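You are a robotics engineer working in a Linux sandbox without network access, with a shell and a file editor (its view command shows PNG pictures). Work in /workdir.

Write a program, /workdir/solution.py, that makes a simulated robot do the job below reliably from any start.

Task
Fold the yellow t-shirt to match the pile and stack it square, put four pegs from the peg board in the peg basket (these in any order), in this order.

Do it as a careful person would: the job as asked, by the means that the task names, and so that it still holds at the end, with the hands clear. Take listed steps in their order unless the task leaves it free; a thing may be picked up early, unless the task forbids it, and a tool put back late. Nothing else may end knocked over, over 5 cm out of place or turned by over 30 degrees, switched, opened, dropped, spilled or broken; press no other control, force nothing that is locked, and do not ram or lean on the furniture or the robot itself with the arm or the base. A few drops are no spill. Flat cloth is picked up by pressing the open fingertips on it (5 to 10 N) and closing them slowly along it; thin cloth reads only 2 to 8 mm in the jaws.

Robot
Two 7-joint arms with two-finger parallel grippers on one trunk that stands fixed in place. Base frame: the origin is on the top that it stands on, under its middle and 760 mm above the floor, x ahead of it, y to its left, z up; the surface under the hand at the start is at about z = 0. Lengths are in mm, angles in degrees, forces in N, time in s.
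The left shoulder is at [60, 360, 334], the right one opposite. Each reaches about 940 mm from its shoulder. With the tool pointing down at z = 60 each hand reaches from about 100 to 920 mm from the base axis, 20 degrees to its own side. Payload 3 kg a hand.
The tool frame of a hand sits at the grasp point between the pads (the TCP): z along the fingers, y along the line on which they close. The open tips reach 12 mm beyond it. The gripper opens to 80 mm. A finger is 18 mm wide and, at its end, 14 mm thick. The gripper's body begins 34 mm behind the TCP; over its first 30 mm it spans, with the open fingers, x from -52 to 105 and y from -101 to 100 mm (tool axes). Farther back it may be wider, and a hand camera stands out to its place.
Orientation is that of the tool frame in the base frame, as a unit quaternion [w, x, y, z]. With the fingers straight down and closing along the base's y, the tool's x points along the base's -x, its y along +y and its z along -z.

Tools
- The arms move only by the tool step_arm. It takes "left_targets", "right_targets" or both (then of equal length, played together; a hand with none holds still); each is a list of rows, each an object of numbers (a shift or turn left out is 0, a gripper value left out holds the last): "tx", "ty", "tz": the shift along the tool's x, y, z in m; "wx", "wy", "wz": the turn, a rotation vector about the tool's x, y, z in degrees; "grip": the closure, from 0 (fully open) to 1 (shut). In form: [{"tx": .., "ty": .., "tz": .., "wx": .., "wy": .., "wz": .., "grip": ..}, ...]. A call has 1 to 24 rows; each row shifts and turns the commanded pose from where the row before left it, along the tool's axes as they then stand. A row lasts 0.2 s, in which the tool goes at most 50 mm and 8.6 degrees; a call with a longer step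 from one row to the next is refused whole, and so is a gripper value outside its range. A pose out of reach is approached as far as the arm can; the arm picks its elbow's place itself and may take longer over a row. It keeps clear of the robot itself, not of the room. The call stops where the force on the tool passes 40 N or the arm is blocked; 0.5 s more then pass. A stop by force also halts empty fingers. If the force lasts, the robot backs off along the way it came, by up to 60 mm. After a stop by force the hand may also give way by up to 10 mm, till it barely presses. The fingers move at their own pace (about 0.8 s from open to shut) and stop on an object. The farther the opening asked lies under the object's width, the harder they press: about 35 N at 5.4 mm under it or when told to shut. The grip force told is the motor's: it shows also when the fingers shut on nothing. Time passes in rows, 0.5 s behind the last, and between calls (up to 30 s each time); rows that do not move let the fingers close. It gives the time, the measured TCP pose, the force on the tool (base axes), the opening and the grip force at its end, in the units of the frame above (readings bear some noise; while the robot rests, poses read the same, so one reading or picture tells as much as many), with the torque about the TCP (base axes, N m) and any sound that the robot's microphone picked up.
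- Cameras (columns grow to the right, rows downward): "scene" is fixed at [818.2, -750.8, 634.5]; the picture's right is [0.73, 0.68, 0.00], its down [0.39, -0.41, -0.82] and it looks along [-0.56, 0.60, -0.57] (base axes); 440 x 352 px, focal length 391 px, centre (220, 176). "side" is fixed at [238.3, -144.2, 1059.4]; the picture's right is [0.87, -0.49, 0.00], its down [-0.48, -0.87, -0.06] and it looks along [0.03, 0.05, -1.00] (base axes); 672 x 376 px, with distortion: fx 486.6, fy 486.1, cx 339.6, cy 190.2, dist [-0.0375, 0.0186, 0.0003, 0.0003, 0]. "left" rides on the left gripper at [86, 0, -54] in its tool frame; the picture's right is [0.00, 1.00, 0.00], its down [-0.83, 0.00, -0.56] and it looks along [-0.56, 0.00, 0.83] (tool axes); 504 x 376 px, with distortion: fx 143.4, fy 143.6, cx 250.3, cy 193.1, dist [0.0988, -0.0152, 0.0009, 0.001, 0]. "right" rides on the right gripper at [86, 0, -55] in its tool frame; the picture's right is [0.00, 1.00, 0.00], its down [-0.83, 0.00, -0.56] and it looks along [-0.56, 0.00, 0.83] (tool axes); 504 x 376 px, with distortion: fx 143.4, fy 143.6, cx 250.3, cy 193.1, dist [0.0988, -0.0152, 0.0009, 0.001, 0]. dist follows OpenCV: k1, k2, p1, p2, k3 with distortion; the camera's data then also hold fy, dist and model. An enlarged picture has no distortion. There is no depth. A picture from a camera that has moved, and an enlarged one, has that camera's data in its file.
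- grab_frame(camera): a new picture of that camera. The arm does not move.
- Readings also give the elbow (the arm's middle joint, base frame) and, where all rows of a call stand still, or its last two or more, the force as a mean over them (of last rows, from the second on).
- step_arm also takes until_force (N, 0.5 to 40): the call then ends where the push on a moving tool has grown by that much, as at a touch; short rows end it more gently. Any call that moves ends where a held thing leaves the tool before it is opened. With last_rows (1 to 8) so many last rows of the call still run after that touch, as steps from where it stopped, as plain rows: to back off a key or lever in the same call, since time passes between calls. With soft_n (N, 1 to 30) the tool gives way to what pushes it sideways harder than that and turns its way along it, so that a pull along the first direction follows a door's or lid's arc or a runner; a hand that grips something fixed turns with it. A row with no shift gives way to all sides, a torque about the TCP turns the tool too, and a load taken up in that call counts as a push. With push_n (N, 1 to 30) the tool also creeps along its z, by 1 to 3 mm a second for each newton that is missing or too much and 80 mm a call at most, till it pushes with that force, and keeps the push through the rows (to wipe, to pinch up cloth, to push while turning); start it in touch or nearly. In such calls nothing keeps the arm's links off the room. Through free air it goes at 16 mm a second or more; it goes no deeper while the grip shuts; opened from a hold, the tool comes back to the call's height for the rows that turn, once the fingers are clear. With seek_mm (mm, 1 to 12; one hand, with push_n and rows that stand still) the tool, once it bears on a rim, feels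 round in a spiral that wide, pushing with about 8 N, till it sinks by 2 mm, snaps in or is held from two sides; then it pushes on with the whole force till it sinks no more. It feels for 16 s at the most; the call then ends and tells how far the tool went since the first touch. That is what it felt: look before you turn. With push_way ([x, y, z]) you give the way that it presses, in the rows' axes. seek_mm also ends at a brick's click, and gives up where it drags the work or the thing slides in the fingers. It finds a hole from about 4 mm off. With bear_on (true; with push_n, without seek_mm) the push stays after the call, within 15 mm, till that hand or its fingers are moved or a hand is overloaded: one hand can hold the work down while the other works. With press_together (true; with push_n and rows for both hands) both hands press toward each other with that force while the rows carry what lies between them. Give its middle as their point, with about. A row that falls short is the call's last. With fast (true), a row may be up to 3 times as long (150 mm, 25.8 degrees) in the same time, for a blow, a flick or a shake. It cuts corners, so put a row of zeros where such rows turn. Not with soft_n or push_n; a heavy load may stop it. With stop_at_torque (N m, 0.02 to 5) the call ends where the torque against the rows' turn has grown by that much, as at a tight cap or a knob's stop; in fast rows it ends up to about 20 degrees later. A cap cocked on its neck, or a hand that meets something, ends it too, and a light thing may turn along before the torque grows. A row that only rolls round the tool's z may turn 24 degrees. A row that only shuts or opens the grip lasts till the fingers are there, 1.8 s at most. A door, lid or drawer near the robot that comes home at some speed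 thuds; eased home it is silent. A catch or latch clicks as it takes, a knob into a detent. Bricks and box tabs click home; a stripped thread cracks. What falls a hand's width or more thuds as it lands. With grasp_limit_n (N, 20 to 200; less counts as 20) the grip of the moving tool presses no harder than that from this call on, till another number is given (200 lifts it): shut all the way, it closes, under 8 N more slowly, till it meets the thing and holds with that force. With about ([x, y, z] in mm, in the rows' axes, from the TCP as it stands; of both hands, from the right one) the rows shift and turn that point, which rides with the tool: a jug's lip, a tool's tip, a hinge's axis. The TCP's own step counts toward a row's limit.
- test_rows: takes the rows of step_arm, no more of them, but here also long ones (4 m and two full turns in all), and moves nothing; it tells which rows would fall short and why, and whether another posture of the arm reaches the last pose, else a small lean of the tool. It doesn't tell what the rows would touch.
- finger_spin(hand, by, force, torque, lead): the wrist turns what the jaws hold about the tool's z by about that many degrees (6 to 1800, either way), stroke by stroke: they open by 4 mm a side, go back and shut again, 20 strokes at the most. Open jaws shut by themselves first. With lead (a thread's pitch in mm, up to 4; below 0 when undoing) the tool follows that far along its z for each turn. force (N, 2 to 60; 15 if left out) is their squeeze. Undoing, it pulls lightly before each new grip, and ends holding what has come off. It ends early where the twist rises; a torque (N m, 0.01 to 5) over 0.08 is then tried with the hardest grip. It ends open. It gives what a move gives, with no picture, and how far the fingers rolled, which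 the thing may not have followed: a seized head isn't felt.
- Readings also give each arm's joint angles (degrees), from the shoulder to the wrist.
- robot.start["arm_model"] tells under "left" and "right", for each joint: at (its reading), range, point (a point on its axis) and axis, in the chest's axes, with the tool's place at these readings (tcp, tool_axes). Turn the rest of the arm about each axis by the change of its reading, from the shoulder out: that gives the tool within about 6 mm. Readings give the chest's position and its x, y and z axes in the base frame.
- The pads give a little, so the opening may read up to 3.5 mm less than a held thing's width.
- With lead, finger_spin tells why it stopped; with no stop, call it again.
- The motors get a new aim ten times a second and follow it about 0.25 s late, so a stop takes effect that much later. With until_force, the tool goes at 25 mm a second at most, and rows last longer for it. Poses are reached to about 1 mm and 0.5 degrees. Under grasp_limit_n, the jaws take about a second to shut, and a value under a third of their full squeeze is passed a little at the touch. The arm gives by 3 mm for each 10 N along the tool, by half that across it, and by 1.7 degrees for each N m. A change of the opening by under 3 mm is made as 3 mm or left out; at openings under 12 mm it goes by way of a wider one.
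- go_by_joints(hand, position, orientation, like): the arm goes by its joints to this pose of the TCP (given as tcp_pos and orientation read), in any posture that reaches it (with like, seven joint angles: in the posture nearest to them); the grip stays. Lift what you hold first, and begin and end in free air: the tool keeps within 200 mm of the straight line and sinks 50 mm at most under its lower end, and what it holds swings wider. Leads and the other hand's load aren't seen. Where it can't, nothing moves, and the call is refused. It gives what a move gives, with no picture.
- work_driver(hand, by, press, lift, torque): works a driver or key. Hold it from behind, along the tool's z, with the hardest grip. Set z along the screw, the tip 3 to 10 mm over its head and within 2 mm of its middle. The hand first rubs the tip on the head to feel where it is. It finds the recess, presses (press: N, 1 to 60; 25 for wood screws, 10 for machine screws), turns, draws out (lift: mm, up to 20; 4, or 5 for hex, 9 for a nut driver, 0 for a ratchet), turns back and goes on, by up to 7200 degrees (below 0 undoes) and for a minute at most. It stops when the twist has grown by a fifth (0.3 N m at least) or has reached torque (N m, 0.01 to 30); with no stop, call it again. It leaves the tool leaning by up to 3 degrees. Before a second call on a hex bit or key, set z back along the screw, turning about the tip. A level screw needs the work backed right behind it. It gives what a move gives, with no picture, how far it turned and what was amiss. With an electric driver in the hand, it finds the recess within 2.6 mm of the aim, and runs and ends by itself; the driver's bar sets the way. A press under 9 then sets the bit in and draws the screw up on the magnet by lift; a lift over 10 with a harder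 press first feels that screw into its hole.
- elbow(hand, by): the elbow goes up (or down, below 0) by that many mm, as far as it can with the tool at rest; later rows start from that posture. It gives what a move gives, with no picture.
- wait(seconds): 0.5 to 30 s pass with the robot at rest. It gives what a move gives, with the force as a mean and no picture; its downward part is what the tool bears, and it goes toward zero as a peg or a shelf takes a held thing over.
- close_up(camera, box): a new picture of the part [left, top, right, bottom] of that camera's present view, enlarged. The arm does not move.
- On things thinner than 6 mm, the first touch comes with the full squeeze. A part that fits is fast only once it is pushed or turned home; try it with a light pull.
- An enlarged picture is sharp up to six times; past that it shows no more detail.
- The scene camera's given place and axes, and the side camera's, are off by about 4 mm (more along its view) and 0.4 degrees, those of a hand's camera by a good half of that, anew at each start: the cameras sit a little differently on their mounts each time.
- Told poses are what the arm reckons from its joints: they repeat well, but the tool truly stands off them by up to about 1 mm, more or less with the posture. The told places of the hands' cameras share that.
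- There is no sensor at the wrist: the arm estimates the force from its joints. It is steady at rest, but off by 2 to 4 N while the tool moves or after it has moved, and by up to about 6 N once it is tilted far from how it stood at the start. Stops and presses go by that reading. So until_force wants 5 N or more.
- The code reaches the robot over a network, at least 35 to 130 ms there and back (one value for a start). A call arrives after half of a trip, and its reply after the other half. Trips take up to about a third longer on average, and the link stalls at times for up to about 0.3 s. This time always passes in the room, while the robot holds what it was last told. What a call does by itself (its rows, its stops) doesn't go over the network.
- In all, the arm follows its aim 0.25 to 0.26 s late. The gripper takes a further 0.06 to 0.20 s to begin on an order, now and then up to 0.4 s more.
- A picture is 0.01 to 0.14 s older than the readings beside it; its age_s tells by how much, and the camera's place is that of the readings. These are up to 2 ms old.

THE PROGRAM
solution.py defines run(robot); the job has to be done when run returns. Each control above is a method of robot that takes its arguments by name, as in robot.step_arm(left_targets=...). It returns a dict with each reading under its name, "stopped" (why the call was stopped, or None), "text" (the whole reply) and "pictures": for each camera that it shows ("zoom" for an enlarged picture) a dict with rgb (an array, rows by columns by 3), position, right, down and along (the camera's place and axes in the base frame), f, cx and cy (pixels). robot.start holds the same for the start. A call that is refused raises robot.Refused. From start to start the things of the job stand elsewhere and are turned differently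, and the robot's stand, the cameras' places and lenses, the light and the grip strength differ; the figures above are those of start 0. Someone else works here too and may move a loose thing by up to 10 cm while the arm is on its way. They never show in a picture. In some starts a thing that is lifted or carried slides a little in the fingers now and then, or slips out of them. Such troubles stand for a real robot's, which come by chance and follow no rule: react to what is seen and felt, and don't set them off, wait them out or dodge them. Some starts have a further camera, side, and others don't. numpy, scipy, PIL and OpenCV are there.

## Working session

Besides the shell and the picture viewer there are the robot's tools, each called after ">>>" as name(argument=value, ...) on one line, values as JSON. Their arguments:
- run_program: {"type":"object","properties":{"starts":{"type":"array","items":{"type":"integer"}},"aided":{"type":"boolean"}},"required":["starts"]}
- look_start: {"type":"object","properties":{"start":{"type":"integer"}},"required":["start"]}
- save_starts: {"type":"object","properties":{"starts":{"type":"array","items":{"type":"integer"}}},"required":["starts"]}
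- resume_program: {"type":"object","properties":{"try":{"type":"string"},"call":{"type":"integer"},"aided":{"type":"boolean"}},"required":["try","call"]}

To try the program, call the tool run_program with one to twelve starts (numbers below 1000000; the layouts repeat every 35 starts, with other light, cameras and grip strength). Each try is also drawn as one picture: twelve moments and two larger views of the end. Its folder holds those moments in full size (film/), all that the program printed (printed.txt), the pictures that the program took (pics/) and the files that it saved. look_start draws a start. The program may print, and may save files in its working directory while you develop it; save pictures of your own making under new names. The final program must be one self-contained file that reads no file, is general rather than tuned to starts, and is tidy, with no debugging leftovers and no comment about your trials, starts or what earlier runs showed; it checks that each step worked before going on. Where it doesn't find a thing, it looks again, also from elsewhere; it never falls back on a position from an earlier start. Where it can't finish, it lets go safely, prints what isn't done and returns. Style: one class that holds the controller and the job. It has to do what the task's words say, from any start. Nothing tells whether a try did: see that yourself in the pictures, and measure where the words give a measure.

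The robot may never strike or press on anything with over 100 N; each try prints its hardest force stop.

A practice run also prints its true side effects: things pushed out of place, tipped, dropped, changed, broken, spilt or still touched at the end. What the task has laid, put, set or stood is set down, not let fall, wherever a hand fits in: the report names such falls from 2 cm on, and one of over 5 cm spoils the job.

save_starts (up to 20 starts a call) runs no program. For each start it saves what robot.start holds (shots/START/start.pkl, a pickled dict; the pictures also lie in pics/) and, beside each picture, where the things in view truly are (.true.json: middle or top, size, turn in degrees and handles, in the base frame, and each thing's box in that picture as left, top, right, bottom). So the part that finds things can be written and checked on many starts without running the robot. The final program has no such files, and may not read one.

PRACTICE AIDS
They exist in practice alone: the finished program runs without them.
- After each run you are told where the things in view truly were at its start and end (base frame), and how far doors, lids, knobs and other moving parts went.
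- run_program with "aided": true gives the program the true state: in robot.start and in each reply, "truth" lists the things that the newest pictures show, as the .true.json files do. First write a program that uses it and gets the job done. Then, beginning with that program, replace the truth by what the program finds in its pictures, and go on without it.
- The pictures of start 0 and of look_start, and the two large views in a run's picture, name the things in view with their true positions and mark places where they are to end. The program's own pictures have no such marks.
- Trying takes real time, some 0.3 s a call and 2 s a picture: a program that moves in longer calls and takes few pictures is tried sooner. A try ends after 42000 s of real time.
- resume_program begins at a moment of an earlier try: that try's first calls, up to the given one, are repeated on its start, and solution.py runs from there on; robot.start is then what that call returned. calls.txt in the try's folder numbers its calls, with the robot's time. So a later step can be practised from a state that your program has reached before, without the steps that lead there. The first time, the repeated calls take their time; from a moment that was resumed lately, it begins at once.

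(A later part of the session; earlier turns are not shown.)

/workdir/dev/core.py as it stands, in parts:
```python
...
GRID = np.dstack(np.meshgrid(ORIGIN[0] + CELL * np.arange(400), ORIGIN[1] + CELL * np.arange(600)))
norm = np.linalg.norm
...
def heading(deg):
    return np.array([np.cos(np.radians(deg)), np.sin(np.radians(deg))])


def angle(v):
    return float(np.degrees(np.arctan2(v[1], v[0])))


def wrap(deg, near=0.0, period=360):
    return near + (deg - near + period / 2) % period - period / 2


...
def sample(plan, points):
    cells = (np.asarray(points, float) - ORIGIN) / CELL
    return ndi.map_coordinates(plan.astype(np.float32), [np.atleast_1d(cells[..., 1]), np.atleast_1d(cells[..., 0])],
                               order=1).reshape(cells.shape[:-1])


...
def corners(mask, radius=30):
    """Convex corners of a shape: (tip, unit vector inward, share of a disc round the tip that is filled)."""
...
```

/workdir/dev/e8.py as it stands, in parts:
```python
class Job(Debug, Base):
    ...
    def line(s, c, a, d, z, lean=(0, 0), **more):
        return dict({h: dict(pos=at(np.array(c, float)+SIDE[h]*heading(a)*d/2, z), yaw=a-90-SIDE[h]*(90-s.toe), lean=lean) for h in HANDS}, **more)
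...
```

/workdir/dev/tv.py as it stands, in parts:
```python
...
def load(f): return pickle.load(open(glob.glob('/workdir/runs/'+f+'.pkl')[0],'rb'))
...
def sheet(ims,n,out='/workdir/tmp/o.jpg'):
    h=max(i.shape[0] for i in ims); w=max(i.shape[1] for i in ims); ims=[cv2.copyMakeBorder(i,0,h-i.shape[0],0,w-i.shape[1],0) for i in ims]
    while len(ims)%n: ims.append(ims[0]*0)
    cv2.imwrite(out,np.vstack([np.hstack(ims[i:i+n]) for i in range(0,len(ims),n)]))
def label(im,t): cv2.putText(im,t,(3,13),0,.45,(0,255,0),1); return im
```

View /workdir/tmp/o.jpg

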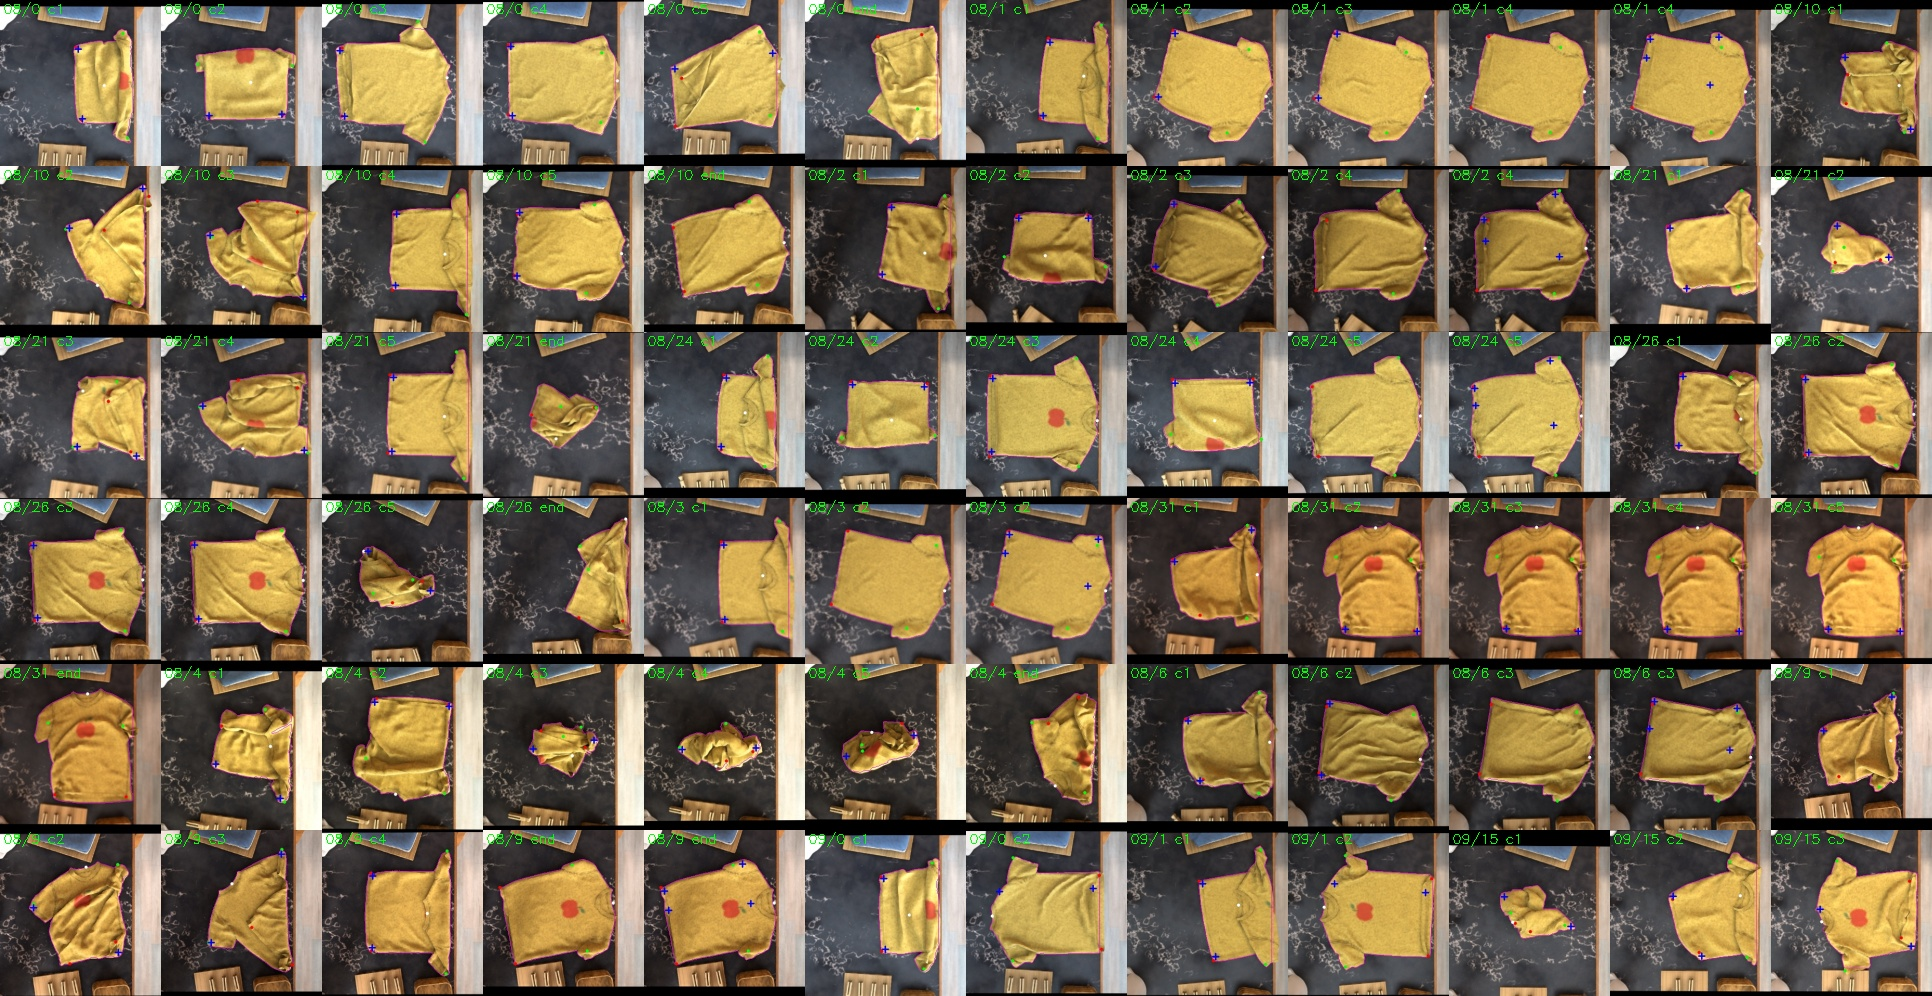

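View /workdir/tmp/o2.jpg

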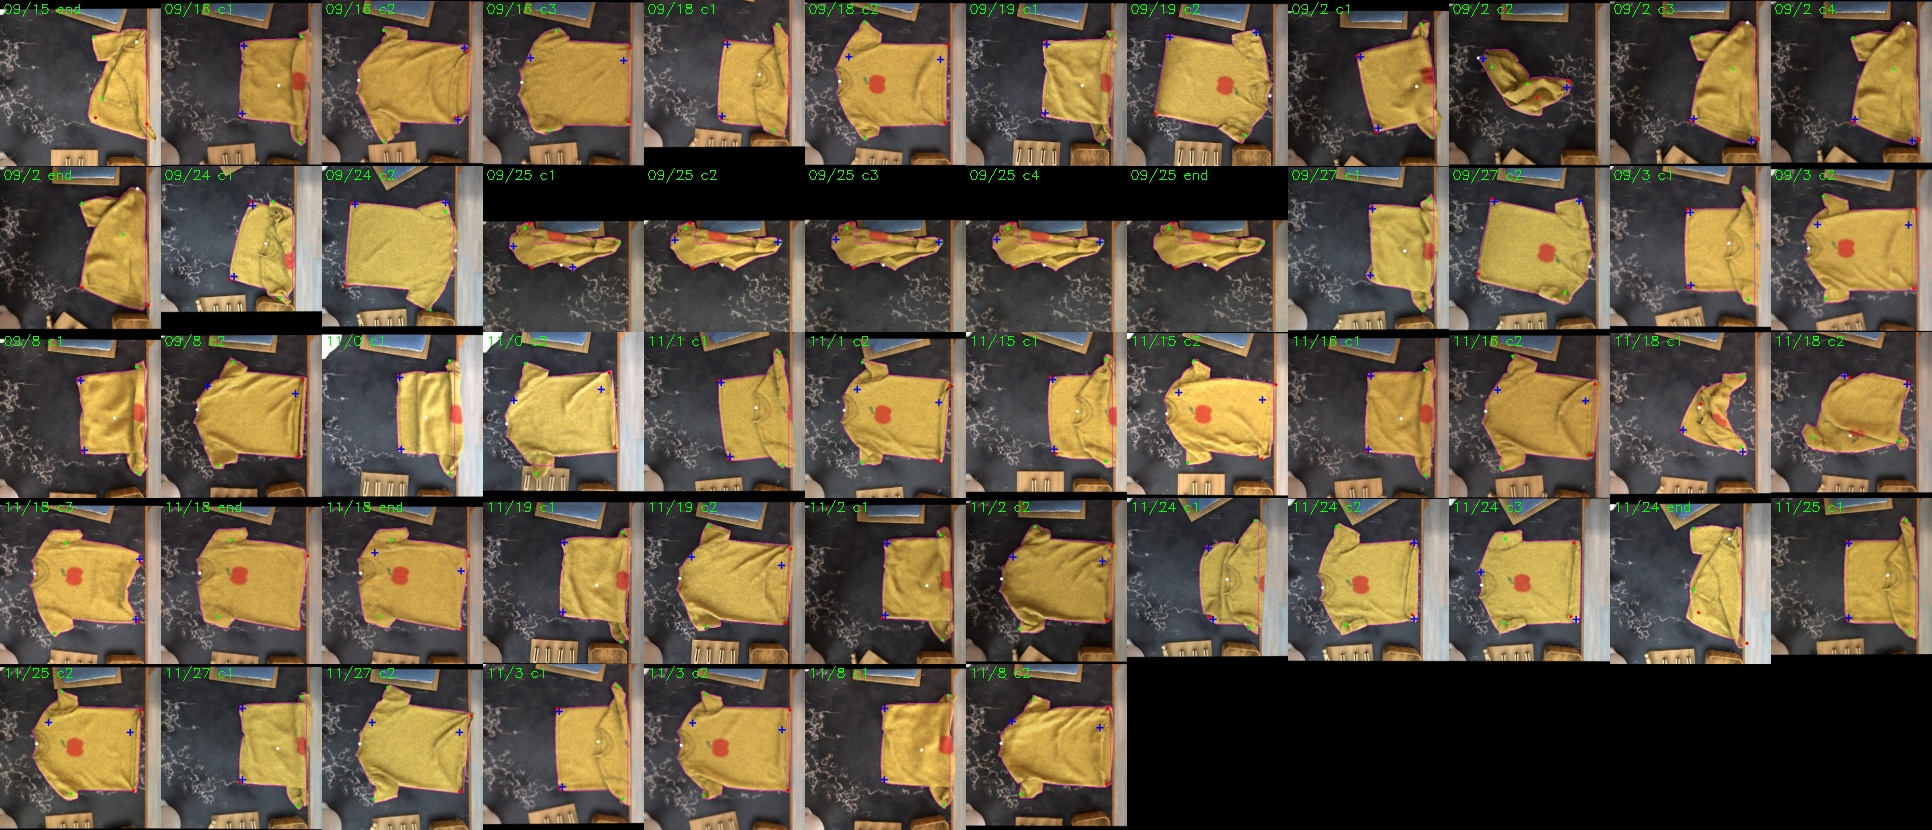

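```bash
cd /workdir; cat > tmp/pf.py <<'E'
import sys,glob,pickle,numpy as np,cv2,itertools
sys.path[:0]=['/workdir/dev']; from tv import *
F=sorted(f for f in glob.glob('/workdir/runs/0[01][0-9]_start*/*.pkl') if f.split('/')[-1][3:].startswith(('c0','c1','c2','c3','c4','c5','end')) and f.split('/')[-2][:3]>='008')
def share(mask,o,e,vs,us):
    n=np.array([-e[1],e[0]]); V,U=np.meshgrid(vs,us); return sample(mask,o+V[...,None]*e+U[...,None]*n).mean()
def hems(mask):
    out=[]; middle=GRID[mask].mean(0)
    for (p,u,f),(q,v,g) in itertools.combinations(corners(mask),2):
        w=norm(p-q)/2; o=(p+q)/2; e=heading(angle(p-q)+90); e*=np.sign((middle-o)@e)
        if not 105<w<168: continue
        inside=share(mask,o,e,np.arange(14,130,8),np.linspace(14-w,w-14,20))
        beside=max(share(mask,o,e,np.arange(0,130,8),s*np.arange(175,215,5)) for s in (-1,1))
        before=share(mask,o,e,np.arange(-60,-22,6),np.linspace(-w,w,20))
        out.append((1-inside+beside+before+max(f+g-.6,0),p,q,u,v,(inside,beside,before,f,g,2*w)))
    return sorted(out,key=lambda h:h[0])
seen=set()
if __name__=='__main__':
  for f in F:
    d=pickle.load(open(f,'rb')); t=tr(d,'yellow'); key=(f.split('/')[-2],d['time'])
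    if not t or key in seen: continue
    seen.add(key)
    m=np.unpackbits(d['mask'])[:240000].reshape(600,400)>0; oc=np.array(t['own_corners'])[:,:2]; C=corners(m)
    true=all(min(norm(c[0]-p) for c in C)<35 for p in oc[:2]) and norm(oc[0]-oc[1])>200 if C else False
    H=hems(m); p=f.split('/'); name=p[-2][1:3]+'/'+p[-2][9:]+' '+p[-1][3:-4]
    res=[]
    for h in H[:2]:
        err=min(max(norm(h[1]-oc[i]),norm(h[2]-oc[1-i])) for i in (0,1))
        if h[0]<.6 or err<40: res.append('%.2f %s err %d %s'%(h[0],'OK ' if err<40 else 'BAD',err,np.round(h[5],2).tolist() if (err>=40 or h[0]>.15) else ''))
    if res or true: print(name,'T' if true else '-',d.get('last'),' | '.join(res))
E
python3 tmp/pf.py
```

```text
08/0 c1 T spread 0.16 OK  err 10 [1.0, 0.03, 0.0, 0.36, 0.37, 292.68] | 0.29 BAD err 284 [1.0, 0.0, 0.11, 0.36, 0.42, 221.1]
08/0 c2 T turn 0.03 OK  err 13  | 0.04 BAD err 296 [0.98, 0.0, 0.0, 0.3, 0.32, 244.97]
08/0 c3 T hem 0.10 OK  err 22  | 0.41 BAD err 430 [1.0, 0.16, 0.07, 0.37, 0.4, 212.3]
08/0 c4 T hem 0.00 OK  err 13 
08/0 c5 - hem 0.00 BAD err 58 [1.0, 0.0, 0.0, 0.26, 0.34, 238.54]
08/0 end - spread 0.12 BAD err 54 [0.99, 0.0, 0.0, 0.31, 0.4, 246.16] | 0.54 BAD err 393 [0.92, 0.0, 0.34, 0.35, 0.38, 285.9]
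08/1 c1 T spread 0.08 OK  err 3  | 0.21 BAD err 309 [0.9, 0.04, 0.0, 0.31, 0.37, 275.8]
08/1 c2 T hem 0.09 OK  err 6  | 0.51 BAD err 436 [0.99, 0.07, 0.33, 0.3, 0.4, 221.96]
08/1 c3 T hem 0.08 OK  err 14  | 0.44 BAD err 423 [1.0, 0.08, 0.27, 0.3, 0.39, 223.01]
08/1 c4 T None 0.07 OK  err 10  | 0.56 BAD err 422 [0.99, 0.11, 0.32, 0.35, 0.37, 231.25]
08/10 c1 - spread 0.19 BAD err 278 [1.0, 0.0, 0.1, 0.34, 0.35, 286.34] | 0.22 BAD err 281 [0.92, 0.02, 0.0, 0.36, 0.37, 300.83]
08/10 c3 - spread 0.53 BAD err 80 [0.97, 0.37, 0.09, 0.31, 0.33, 264.03]
08/10 c4 T spread 0.04 OK  err 15  | 0.20 BAD err 304 [0.96, 0.01, 0.0, 0.31, 0.43, 225.94]
08/10 c5 T hem 0.01 OK  err 15 
08/10 end T hem 0.00 OK  err 22  | 0.55 BAD err 426 [1.0, 0.17, 0.26, 0.35, 0.38, 217.86]
08/2 c1 T spread 0.07 OK  err 10  | 0.12 BAD err 271 [0.92, 0.0, 0.0, 0.31, 0.33, 221.64]
08/2 c2 T turn 0.09 OK  err 15  | 0.14 BAD err 277 [1.0, 0.0, 0.0, 0.35, 0.39, 213.47]
08/2 c3 T hem 0.12 OK  err 26  | 0.41 BAD err 417 [1.0, 0.33, 0.0, 0.31, 0.37, 228.95]
08/2 c4 T None 0.14 OK  err 28  | 0.55 BAD err 392 [1.0, 0.34, 0.01, 0.37, 0.43, 246.16]
08/21 c0 - None 0.24 BAD err 128 [0.96, 0.0, 0.07, 0.34, 0.4, 211.29]
08/21 c1 T spread 0.25 OK  err 23 [1.0, 0.0, 0.14, 0.35, 0.36, 269.53] | 0.44 BAD err 268 [0.96, 0.29, 0.0, 0.35, 0.36, 268.27]
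08/21 c2 - None 0.12 BAD err 42 [0.93, 0.0, 0.0, 0.3, 0.35, 220.34]
08/21 c3 - spread 0.10 BAD err 156 [0.94, 0.0, 0.0, 0.29, 0.35, 316.51] | 0.10 BAD err 292 [1.0, 0.0, 0.0, 0.35, 0.35, 238.84]
08/21 c4 - spread 0.05 BAD err 257 [0.97, 0.0, 0.0, 0.29, 0.33, 306.16] | 0.12 BAD err 266 [0.93, 0.01, 0.0, 0.29, 0.34, 268.0]
08/21 c5 T spread 0.01 OK  err 5  | 0.22 BAD err 303 [0.95, 0.09, 0.0, 0.32, 0.37, 236.46]
08/21 end T None 0.22 BAD err 111 [0.94, 0.0, 0.0, 0.37, 0.39, 249.19] | 0.22 BAD err 168 [0.93, 0.0, 0.0, 0.36, 0.39, 219.24]
08/24 c1 T spread 0.22 OK  err 18 [1.0, 0.11, 0.0, 0.31, 0.4, 283.02] | 0.22 BAD err 284 [0.93, 0.0, 0.0, 0.35, 0.4, 237.81]
08/24 c2 T turn 0.05 OK  err 3  | 0.07 BAD err 298 [0.96, 0.0, 0.0, 0.31, 0.32, 241.66]
08/24 c3 T hem 0.07 OK  err 4 
08/24 c4 T turn 0.00 OK  err 2  | 0.01 BAD err 312 [1.0, 0.0, 0.0, 0.28, 0.31, 254.28]
08/24 c5 T None 0.07 OK  err 15  | 0.47 BAD err 302 [0.91, 0.32, 0.0, 0.3, 0.35, 317.37]
08/26 c1 T spread 0.06 BAD err 285 [1.0, 0.0, 0.0, 0.32, 0.34, 288.25] | 0.07 OK  err 12 
08/26 c2 T hem 0.03 OK  err 5 
08/26 c3 T None 0.06 OK  err 7 
08/26 c4 T None 0.04 OK  err 9 
08/26 c5 - None 0.18 BAD err 232 [0.92, 0.0, 0.02, 0.31, 0.37, 287.78] | 0.44 BAD err 209 [0.91, 0.0, 0.26, 0.31, 0.39, 288.31]
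08/26 end - spread 0.09 BAD err 55 [0.93, 0.0, 0.02, 0.24, 0.32, 251.73] | 0.23 BAD err 392 [0.83, 0.04, 0.0, 0.26, 0.37, 222.28]
08/3 c1 T spread 0.06 OK  err 3  | 0.09 BAD err 310 [0.91, 0.0, 0.0, 0.25, 0.35, 264.44]
08/3 c2 T None 0.06 OK  err 5 
08/31 c0 - None 0.25 BAD err 124 [0.95, 0.0, 0.08, 0.35, 0.38, 215.63]
08/31 c1 - spread 0.34 BAD err 199 [0.97, 0.22, 0.0, 0.32, 0.37, 221.72] | 0.48 BAD err 231 [0.99, 0.34, 0.04, 0.33, 0.37, 308.6]
08/31 c2 T spread 0.08 OK  err 28 
08/31 c3 T None 0.07 OK  err 29 
08/31 c4 T None 0.07 OK  err 28 
08/31 c5 T None 0.08 OK  err 28 
08/31 end T None 0.09 OK  err 28 
08/4 c1 - spread 0.11 BAD err 66 [1.0, 0.0, 0.0, 0.34, 0.37, 225.08] | 0.14 BAD err 273 [0.98, 0.0, 0.03, 0.34, 0.35, 250.8]
08/4 c2 T spread 0.04 OK  err 18  | 0.35 BAD err 307 [0.98, 0.2, 0.0, 0.33, 0.41, 302.84]
08/4 c3 - None 0.19 BAD err 64 [0.94, 0.0, 0.07, 0.29, 0.38, 226.14] | 0.20 BAD err 59 [0.93, 0.0, 0.02, 0.34, 0.36, 219.27]
08/4 c4 - None 0.30 BAD err 116 [0.87, 0.02, 0.05, 0.35, 0.35, 227.27]
08/4 c5 - None 0.25 BAD err 236 [0.96, 0.0, 0.01, 0.39, 0.41, 237.86] | 0.26 BAD err 266 [0.96, 0.0, 0.0, 0.4, 0.41, 227.02]
08/4 end - spread 0.07 BAD err 68 [0.99, 0.0, 0.0, 0.32, 0.33, 236.14] | 0.36 BAD err 71 [0.93, 0.0, 0.23, 0.32, 0.35, 263.47]
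08/6 c0 - None 0.25 BAD err 124 [0.95, 0.0, 0.08, 0.34, 0.38, 213.05]
08/6 c1 T spread 0.19 OK  err 29 [1.0, 0.0, 0.06, 0.36, 0.37, 258.87] | 0.45 BAD err 254 [0.91, 0.22, 0.0, 0.36, 0.38, 226.53]
08/6 c2 T hem 0.00 OK  err 23 
08/6 c3 T None 0.00 OK  err 25 
08/9 c0 - None 0.26 BAD err 118 [0.95, 0.0, 0.08, 0.34, 0.39, 211.52]
08/9 c1 - spread 0.13 BAD err 54 [1.0, 0.0, 0.0, 0.33, 0.4, 217.33] | 0.16 BAD err 226 [0.99, 0.0, 0.06, 0.33, 0.36, 272.59]
08/9 c2 - spread 0.05 BAD err 54 [1.0, 0.0, 0.0, 0.27, 0.38, 237.07] | 0.10 BAD err 263 [0.94, 0.0, 0.0, 0.27, 0.36, 247.89]
08/9 c3 - spread 0.30 BAD err 181 [0.91, 0.13, 0.0, 0.33, 0.35, 320.06]
08/9 c4 T spread 0.07 OK  err 6  | 0.56 BAD err 308 [0.84, 0.38, 0.0, 0.31, 0.32, 309.97]
08/9 end T hem 0.02 OK  err 4 
09/0 c1 T spread 0.11 BAD err 290 [0.93, 0.0, 0.0, 0.28, 0.36, 232.96] | 0.12 OK  err 5 
09/0 c2 T None 0.00 OK  err 15  | 0.28 BAD err 332 [0.92, 0.19, 0.0, 0.28, 0.33, 329.15]
09/1 c1 T spread 0.07 OK  err 2  | 0.26 BAD err 311 [0.92, 0.0, 0.07, 0.31, 0.4, 277.68]
09/1 c2 T None 0.11 OK  err 7  | 0.45 BAD err 434 [1.0, 0.13, 0.23, 0.35, 0.35, 212.51]
09/15 c1 - None 0.21 BAD err 171 [0.82, 0.02, 0.0, 0.25, 0.37, 219.75] | 0.22 BAD err 171 [0.78, 0.0, 0.0, 0.25, 0.36, 210.76]
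09/15 c2 T spread 0.38 OK  err 31 [1.0, 0.03, 0.18, 0.38, 0.39, 280.92] | 0.47 BAD err 294 [0.91, 0.25, 0.0, 0.35, 0.38, 293.46]
09/15 c3 - hem 0.06 BAD err 66 [1.0, 0.01, 0.0, 0.32, 0.33, 292.25] | 0.11 BAD err 263 [1.0, 0.04, 0.01, 0.33, 0.33, 278.93]
09/16 c1 T spread 0.04 BAD err 271 [0.96, 0.0, 0.0, 0.24, 0.33, 260.46] | 0.08 OK  err 13 
09/16 c2 T hem 0.14 OK  err 30  | 0.14 BAD err 50 [1.0, 0.0, 0.0, 0.32, 0.43, 262.01]
09/16 c3 T None 0.01 OK  err 17 
09/18 c1 T spread 0.05 BAD err 304 [1.0, 0.0, 0.0, 0.25, 0.4, 262.05] | 0.12 OK  err 9 
09/18 c2 T None 0.04 OK  err 8  | 0.59 BAD err 473 [0.96, 0.49, 0.0, 0.3, 0.36, 219.21]
09/19 c1 T spread 0.04 OK  err 12  | 0.05 BAD err 280 [0.95, 0.0, 0.0, 0.2, 0.33, 257.45]
09/19 c2 T None 0.05 OK  err 7 
09/2 c1 T spread 0.05 OK  err 4  | 0.13 BAD err 301 [0.87, 0.0, 0.0, 0.22, 0.33, 219.79]
09/2 c3 T spread 0.08 OK  err 25  | 0.12 BAD err 458 [0.96, 0.0, 0.0, 0.31, 0.37, 212.51]
09/2 c4 T None 0.09 OK  err 25  | 0.12 BAD err 458 [0.96, 0.0, 0.0, 0.31, 0.36, 210.61]
09/2 end T None 0.07 OK  err 25  | 0.11 BAD err 458 [0.96, 0.0, 0.0, 0.31, 0.36, 210.61]
09/24 c1 T spread 0.04 BAD err 308 [0.99, 0.0, 0.0, 0.3, 0.33, 232.11] | 0.13 OK  err 2 
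09/24 c2 T None 0.01 OK  err 6 
09/27 c1 T spread 0.07 BAD err 270 [0.93, 0.0, 0.0, 0.25, 0.33, 242.03] | 0.13 OK  err 12 
09/27 c2 T None 0.07 OK  err 18 
09/3 c1 T spread 0.10 OK  err 6  | 0.14 BAD err 303 [0.92, 0.01, 0.0, 0.26, 0.38, 268.25]
09/3 c2 T None 0.00 OK  err 8  | 0.59 BAD err 435 [0.98, 0.47, 0.03, 0.31, 0.37, 257.69]
09/8 c1 T spread 0.05 BAD err 281 [0.95, 0.0, 0.0, 0.26, 0.34, 265.82] | 0.05 OK  err 9 
09/8 c2 T None 0.04 OK  err 16  | 0.26 BAD err 304 [0.95, 0.18, 0.0, 0.31, 0.32, 297.86]
11/0 c1 T spread 0.07 OK  err 12  | 0.09 BAD err 283 [0.91, 0.0, 0.0, 0.27, 0.32, 222.25]
11/0 c2 T None 0.00 OK  err 19  | 0.32 BAD err 317 [0.9, 0.22, 0.0, 0.27, 0.31, 327.77]
11/1 c1 T spread 0.07 OK  err 2  | 0.09 BAD err 304 [0.95, 0.0, 0.0, 0.28, 0.37, 236.18]
11/1 c2 T None 0.00 OK  err 17  | 0.30 BAD err 295 [0.94, 0.24, 0.0, 0.26, 0.32, 312.23]
11/15 c1 T spread 0.10 BAD err 284 [0.96, 0.0, 0.0, 0.28, 0.38, 244.01] | 0.11 OK  err 19 
11/15 c2 T None 0.07 OK  err 35  | 0.20 OK  err 9 [1.0, 0.0, 0.13, 0.32, 0.36, 293.95]
11/16 c1 T spread 0.06 OK  err 13  | 0.08 BAD err 301 [0.96, 0.0, 0.0, 0.3, 0.33, 215.38]
11/16 c2 T None 0.07 OK  err 18  | 0.38 BAD err 330 [0.93, 0.31, 0.0, 0.29, 0.29, 323.83]
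11/18 c1 - spread 0.23 BAD err 260 [0.81, 0.0, 0.0, 0.3, 0.33, 268.96] | 0.33 BAD err 265 [0.67, 0.0, 0.0, 0.29, 0.3, 318.06]
11/18 c2 T spread 0.12 BAD err 265 [0.97, 0.0, 0.02, 0.32, 0.35, 262.48] | 0.25 BAD err 233 [0.89, 0.0, 0.0, 0.35, 0.39, 222.04]
11/18 c3 T hem 0.24 OK  err 19 [0.84, 0.0, 0.0, 0.28, 0.39, 238.41] | 0.49 BAD err 419 [1.0, 0.12, 0.27, 0.35, 0.36, 218.16]
11/18 end T hem 0.04 OK  err 27  | 0.41 BAD err 441 [1.0, 0.09, 0.23, 0.33, 0.36, 224.72]
11/19 c1 T spread 0.04 BAD err 284 [0.96, 0.0, 0.0, 0.27, 0.32, 257.78] | 0.08 OK  err 11 
11/19 c2 T None 0.08 OK  err 15  | 0.30 BAD err 331 [0.92, 0.22, 0.0, 0.29, 0.31, 320.32]
11/2 c1 T spread 0.05 OK  err 8  | 0.11 BAD err 293 [0.96, 0.0, 0.0, 0.33, 0.35, 240.61]
11/2 c2 T None 0.10 OK  err 13  | 0.39 BAD err 308 [0.93, 0.27, 0.0, 0.3, 0.35, 302.69]
11/24 c1 T spread 0.12 OK  err 28  | 0.13 BAD err 252 [0.93, 0.01, 0.0, 0.25, 0.4, 226.59]
11/24 c2 T hem 0.05 OK  err 31  | 0.26 BAD err 299 [0.99, 0.19, 0.0, 0.32, 0.34, 288.72]
11/24 c3 - hem 0.06 OK  err 36  | 0.41 BAD err 305 [0.99, 0.32, 0.0, 0.31, 0.36, 302.93]
11/24 end - spread 0.13 BAD err 51 [0.87, 0.0, 0.0, 0.23, 0.37, 238.0]
11/25 c1 T spread 0.09 OK  err 5  | 0.15 BAD err 303 [0.91, 0.04, 0.0, 0.24, 0.38, 277.5]
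11/25 c2 T None 0.00 OK  err 15  | 0.56 BAD err 412 [1.0, 0.23, 0.21, 0.34, 0.37, 238.01]
11/27 c1 T spread 0.06 BAD err 292 [0.94, 0.0, 0.0, 0.24, 0.33, 257.72] | 0.08 OK  err 11 
11/27 c2 T None 0.05 OK  err 18  | 0.43 BAD err 334 [0.93, 0.31, 0.0, 0.32, 0.34, 318.18]
11/3 c1 T spread 0.10 OK  err 5  | 0.15 BAD err 311 [0.89, 0.02, 0.0, 0.24, 0.38, 266.39]
11/3 c2 T None 0.01 OK  err 8  | 0.49 BAD err 442 [1.0, 0.14, 0.24, 0.35, 0.35, 214.01]
11/8 c1 T spread 0.04 BAD err 282 [0.96, 0.0, 0.0, 0.25, 0.34, 264.04] | 0.06 OK  err 10 
11/8 c2 T None 0.07 OK  err 15  | 0.28 BAD err 430 [1.0, 0.13, 0.06, 0.31, 0.37, 272.38]
```

```bash
cd /workdir; cat > tmp/pf2.py <<'E'
import sys; sys.path[:0]=['/workdir/tmp']; from pf import *
def local(mask,o,a,vs,us):
    V,U=np.meshgrid(vs,us,indexing='ij'); return sample(mask,o+V[...,None]*heading(a)+U[...,None]*heading(a+90))>.5
def fit(mask,p,q):
    o=(p+q)/2; a=angle(p-q)+90; a+=180*((GRID[mask].mean(0)-o)@heading(a)<0)
    us=np.arange(-260,261,2.); vs=np.arange(-40,480,2.)
    for _ in range(2):
        B=local(mask,o,a,vs,us); rows=(vs>=30)&(vs<=200); R=B[rows]
        lo=us[R.argmax(1)]; hi=us[::-1][R[:,::-1].argmax(1)]
        k,c=np.polyfit(vs[rows],(lo+hi)/2,1); o=o+heading(a+90)*c; a+=np.degrees(np.arctan(k))
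    B=local(mask,o,a,vs,us); top=vs[::-1][B[::-1].argmax(0)]; bot=vs[B.argmax(0)]
    base=np.median(bot[abs(us)<110]); W=np.median(hi-lo)
    best=None
    for sh in range(-40,41,2):
        sel=abs(us-sh)<125; model=-np.maximum(abs(us[sel]-sh)-52,0)*.48+us[sel]*0
        r=top[sel]-model; L=np.median(r); e=np.minimum(abs(r-L),20).mean()
        if best is None or e<best[0]: best=(e,sh,L)
    return o+heading(a)*base,a,W,best[2]-base,best[1],best[0],top,us
ims=[]
for f in F:
    d=pickle.load(open(f,'rb')); t=tr(d,'yellow'); key=(f.split('/')[-2],d['time'])
    if not t or key in seen: continue
    seen.add(key)
    m=np.unpackbits(d['mask'])[:240000].reshape(600,400)>0; oc=np.array(t['own_corners'])[:,:2]; n=np.array(t['neck'][:2]); p=f.split('/'); name=p[-2][1:3]+'/'+p[-2][9:]+' '+p[-1][3:-4]
    H=[h for h in hems(m) if min(max(norm(h[1]-oc[i]),norm(h[2]-oc[1-i])) for i in (0,1))<70]
    if not H or norm(n-oc[:2].mean(0))<330 or m.sum()*4<95000: continue
    o,a,W,L,sh,e,top,us=fit(m,H[0][1],H[0][2])
    a2=angle(n-oc[:2].mean(0))
    print(name,'a %.0f (%.0f) W %.0f L %.0f (%.0f) neck u %.0f fit %d err %.1f  hemu %.0f area %d'%(wrap(a),wrap(a2-a),W,L,(n-o)@heading(a),(n-o)@heading(a+90),sh,e,(oc[:2].mean(0)-o)@heading(a+90),m.sum()*4))
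    import tv; im,px=tv.top(d,o+heading(a)*360,a+90+180,400,200,5,.8); cv2.circle(im,px(n),3,(255,255,255),-1); cv2.line(im,px(o),px(o+heading(a)*500),(0,0,255)); cv2.drawMarker(im,px(o+heading(a)*L+heading(a+90)*sh),(255,0,0),0,9); ims.append(label(im,name))
sheet(ims,6)
E
python3 tmp/pf2.py
```

```text
08/0 c3 a -3 (5) W 310 L 430 (421) neck u 37 fit 12 err 4.5  hemu -2 area 141664
08/0 c4 a -2 (1) W 310 L 414 (418) neck u 14 fit -30 err 4.6  hemu 6 area 132360
08/0 c5 a 17 (0) W 273 L 424 (420) neck u -16 fit 40 err 5.4  hemu -17 area 125132
08/0 end a -84 (4) W 236 L 424 (419) neck u 10 fit 38 err 10.2  hemu -16 area 97188
08/1 c2 a -22 (4) W 313 L 419 (413) neck u 31 fit 22 err 4.7  hemu 4 area 137128
08/1 c3 a -20 (3) W 314 L 418 (411) neck u 22 fit 20 err 4.2  hemu 0 area 135868
08/1 c4 a -15 (4) W 314 L 421 (416) neck u 23 fit 18 err 4.1  hemu -6 area 138964
08/10 c5 a -6 (1) W 312 L 418 (409) neck u 7 fit 2 err 3.4  hemu -1 area 132272
08/10 end a 12 (-3) W 305 L 423 (416) neck u -25 fit -4 err 3.3  hemu -5 area 132280
08/2 c3 a -16 (5) W 302 L 415 (411) neck u 32 fit 12 err 4.0  hemu -1 area 128808
08/2 c4 a 2 (1) W 304 L 428 (425) neck u -6 fit 4 err 3.1  hemu -16 area 135884
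08/24 c3 a -2 (-0) W 314 L 428 (424) neck u -9 fit -4 err 3.9  hemu -6 area 141604
08/24 c5 a 4 (-1) W 308 L 420 (417) neck u -20 fit 0 err 3.8  hemu -13 area 139640
08/26 c2 a 1 (0) W 310 L 422 (422) neck u 3 fit -6 err 1.7  hemu 1 area 137088
08/26 c3 a 1 (0) W 312 L 424 (424) neck u 1 fit -6 err 1.7  hemu 1 area 138240
08/26 c4 a 1 (-0) W 312 L 424 (425) neck u 1 fit -6 err 1.8  hemu 2 area 138436
08/3 c2 a -16 (3) W 318 L 427 (418) neck u 26 fit 20 err 4.9  hemu 2 area 141460
08/31 c2 a 93 (-1) W 304 L 433 (422) neck u -3 fit -6 err 4.3  hemu 5 area 134436
08/31 c3 a 93 (-1) W 304 L 432 (422) neck u -3 fit -8 err 4.1  hemu 5 area 134224
08/31 c4 a 93 (-1) W 304 L 433 (422) neck u -3 fit -8 err 4.2  hemu 6 area 134324
08/31 c5 a 93 (-1) W 304 L 432 (421) neck u -3 fit -8 err 4.3  hemu 6 area 134260
08/31 end a 93 (-1) W 304 L 433 (422) neck u -4 fit -8 err 4.2  hemu 5 area 134492
08/4 c2 a -96 (-5) W 310 L 389 (377) neck u -25 fit 4 err 5.5  hemu 5 area 121128
08/6 c2 a -11 (0) W 294 L 402 (389) neck u -9 fit 8 err 4.0  hemu -10 area 119196
08/6 c3 a -9 (-1) W 304 L 416 (406) neck u -11 fit 4 err 3.2  hemu -5 area 128204
08/9 c2 a 104 (-9) W 284 L 354 (349) neck u -52 fit -38 err 4.0  hemu 0 area 105496
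08/9 end a 14 (-2) W 314 L 420 (419) neck u -19 fit 0 err 4.1  hemu -3 area 133624
09/0 c2 a -179 (1) W 312 L 409 (413) neck u 6 fit 14 err 4.2  hemu -0 area 132548
09/1 c2 a 177 (-3) W 320 L 424 (417) neck u -13 fit -8 err 3.0  hemu 5 area 140016
09/16 c2 a 177 (1) W 312 L 421 (420) neck u 6 fit 12 err 4.1  hemu -3 area 136572
09/16 c3 a 178 (1) W 321 L 418 (413) neck u 5 fit 12 err 2.1  hemu -0 area 138648
09/18 c2 a -179 (-3) W 314 L 426 (411) neck u -20 fit -20 err 3.2  hemu 0 area 141444
09/19 c2 a -11 (-0) W 318 L 426 (426) neck u -4 fit -8 err 2.2  hemu -3 area 142216
09/2 c3 a 85 (-6) W 239 L 400 (444) neck u -59 fit 38 err 8.6  hemu -12 area 96760
09/2 c4 a 85 (-6) W 239 L 398 (442) neck u -59 fit 38 err 8.5  hemu -12 area 96784
09/2 end a 85 (-6) W 238 L 400 (443) neck u -60 fit 34 err 8.5  hemu -12 area 96820
09/24 c2 a -5 (2) W 316 L 414 (418) neck u 6 fit -26 err 4.7  hemu -5 area 138484
09/27 c2 a -12 (-4) W 320 L 426 (423) neck u -12 fit -8 err 2.4  hemu 15 area 139640
09/3 c2 a -180 (-1) W 314 L 424 (411) neck u -7 fit -16 err 3.5  hemu -1 area 136632
09/8 c2 a 175 (1) W 316 L 414 (415) neck u 8 fit 18 err 3.8  hemu 2 area 133960
11/0 c2 a -175 (2) W 312 L 418 (423) neck u 10 fit 14 err 5.2  hemu -6 area 132144
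11/1 c2 a 175 (-2) W 312 L 402 (398) neck u -2 fit -14 err 3.5  hemu 12 area 127120
11/15 c2 a 174 (1) W 290 L 412 (411) neck u 17 fit -18 err 5.1  hemu 8 area 124116
11/16 c2 a 174 (2) W 316 L 420 (422) neck u 13 fit 14 err 4.1  hemu -0 area 139400
11/18 c3 a 171 (-1) W 302 L 391 (379) neck u 7 fit -8 err 3.1  hemu 13 area 127188
11/18 end a 170 (-1) W 318 L 415 (405) neck u 4 fit -16 err 3.7  hemu 9 area 134060
11/19 c2 a 175 (1) W 312 L 419 (420) neck u 8 fit 16 err 5.1  hemu 1 area 133944
11/2 c2 a 176 (2) W 312 L 417 (421) neck u 11 fit 14 err 5.3  hemu -0 area 133704
11/24 c2 a -176 (1) W 316 L 383 (370) neck u 2 fit -10 err 4.0  hemu -7 area 125264
11/24 c3 a -178 (1) W 320 L 392 (381) neck u 4 fit -8 err 3.5  hemu -5 area 127568
11/25 c2 a 179 (-3) W 320 L 409 (397) neck u -15 fit -16 err 2.9  hemu 5 area 133164
11/27 c2 a 173 (1) W 316 L 416 (415) neck u 11 fit 10 err 3.0  hemu 4 area 137256
11/3 c2 a 178 (-1) W 320 L 424 (414) neck u -3 fit -8 err 3.2  hemu 1 area 135816
11/8 c2 a 178 (0) W 306 L 418 (422) neck u -3 fit 6 err 7.5  hemu -4 area 127988
```

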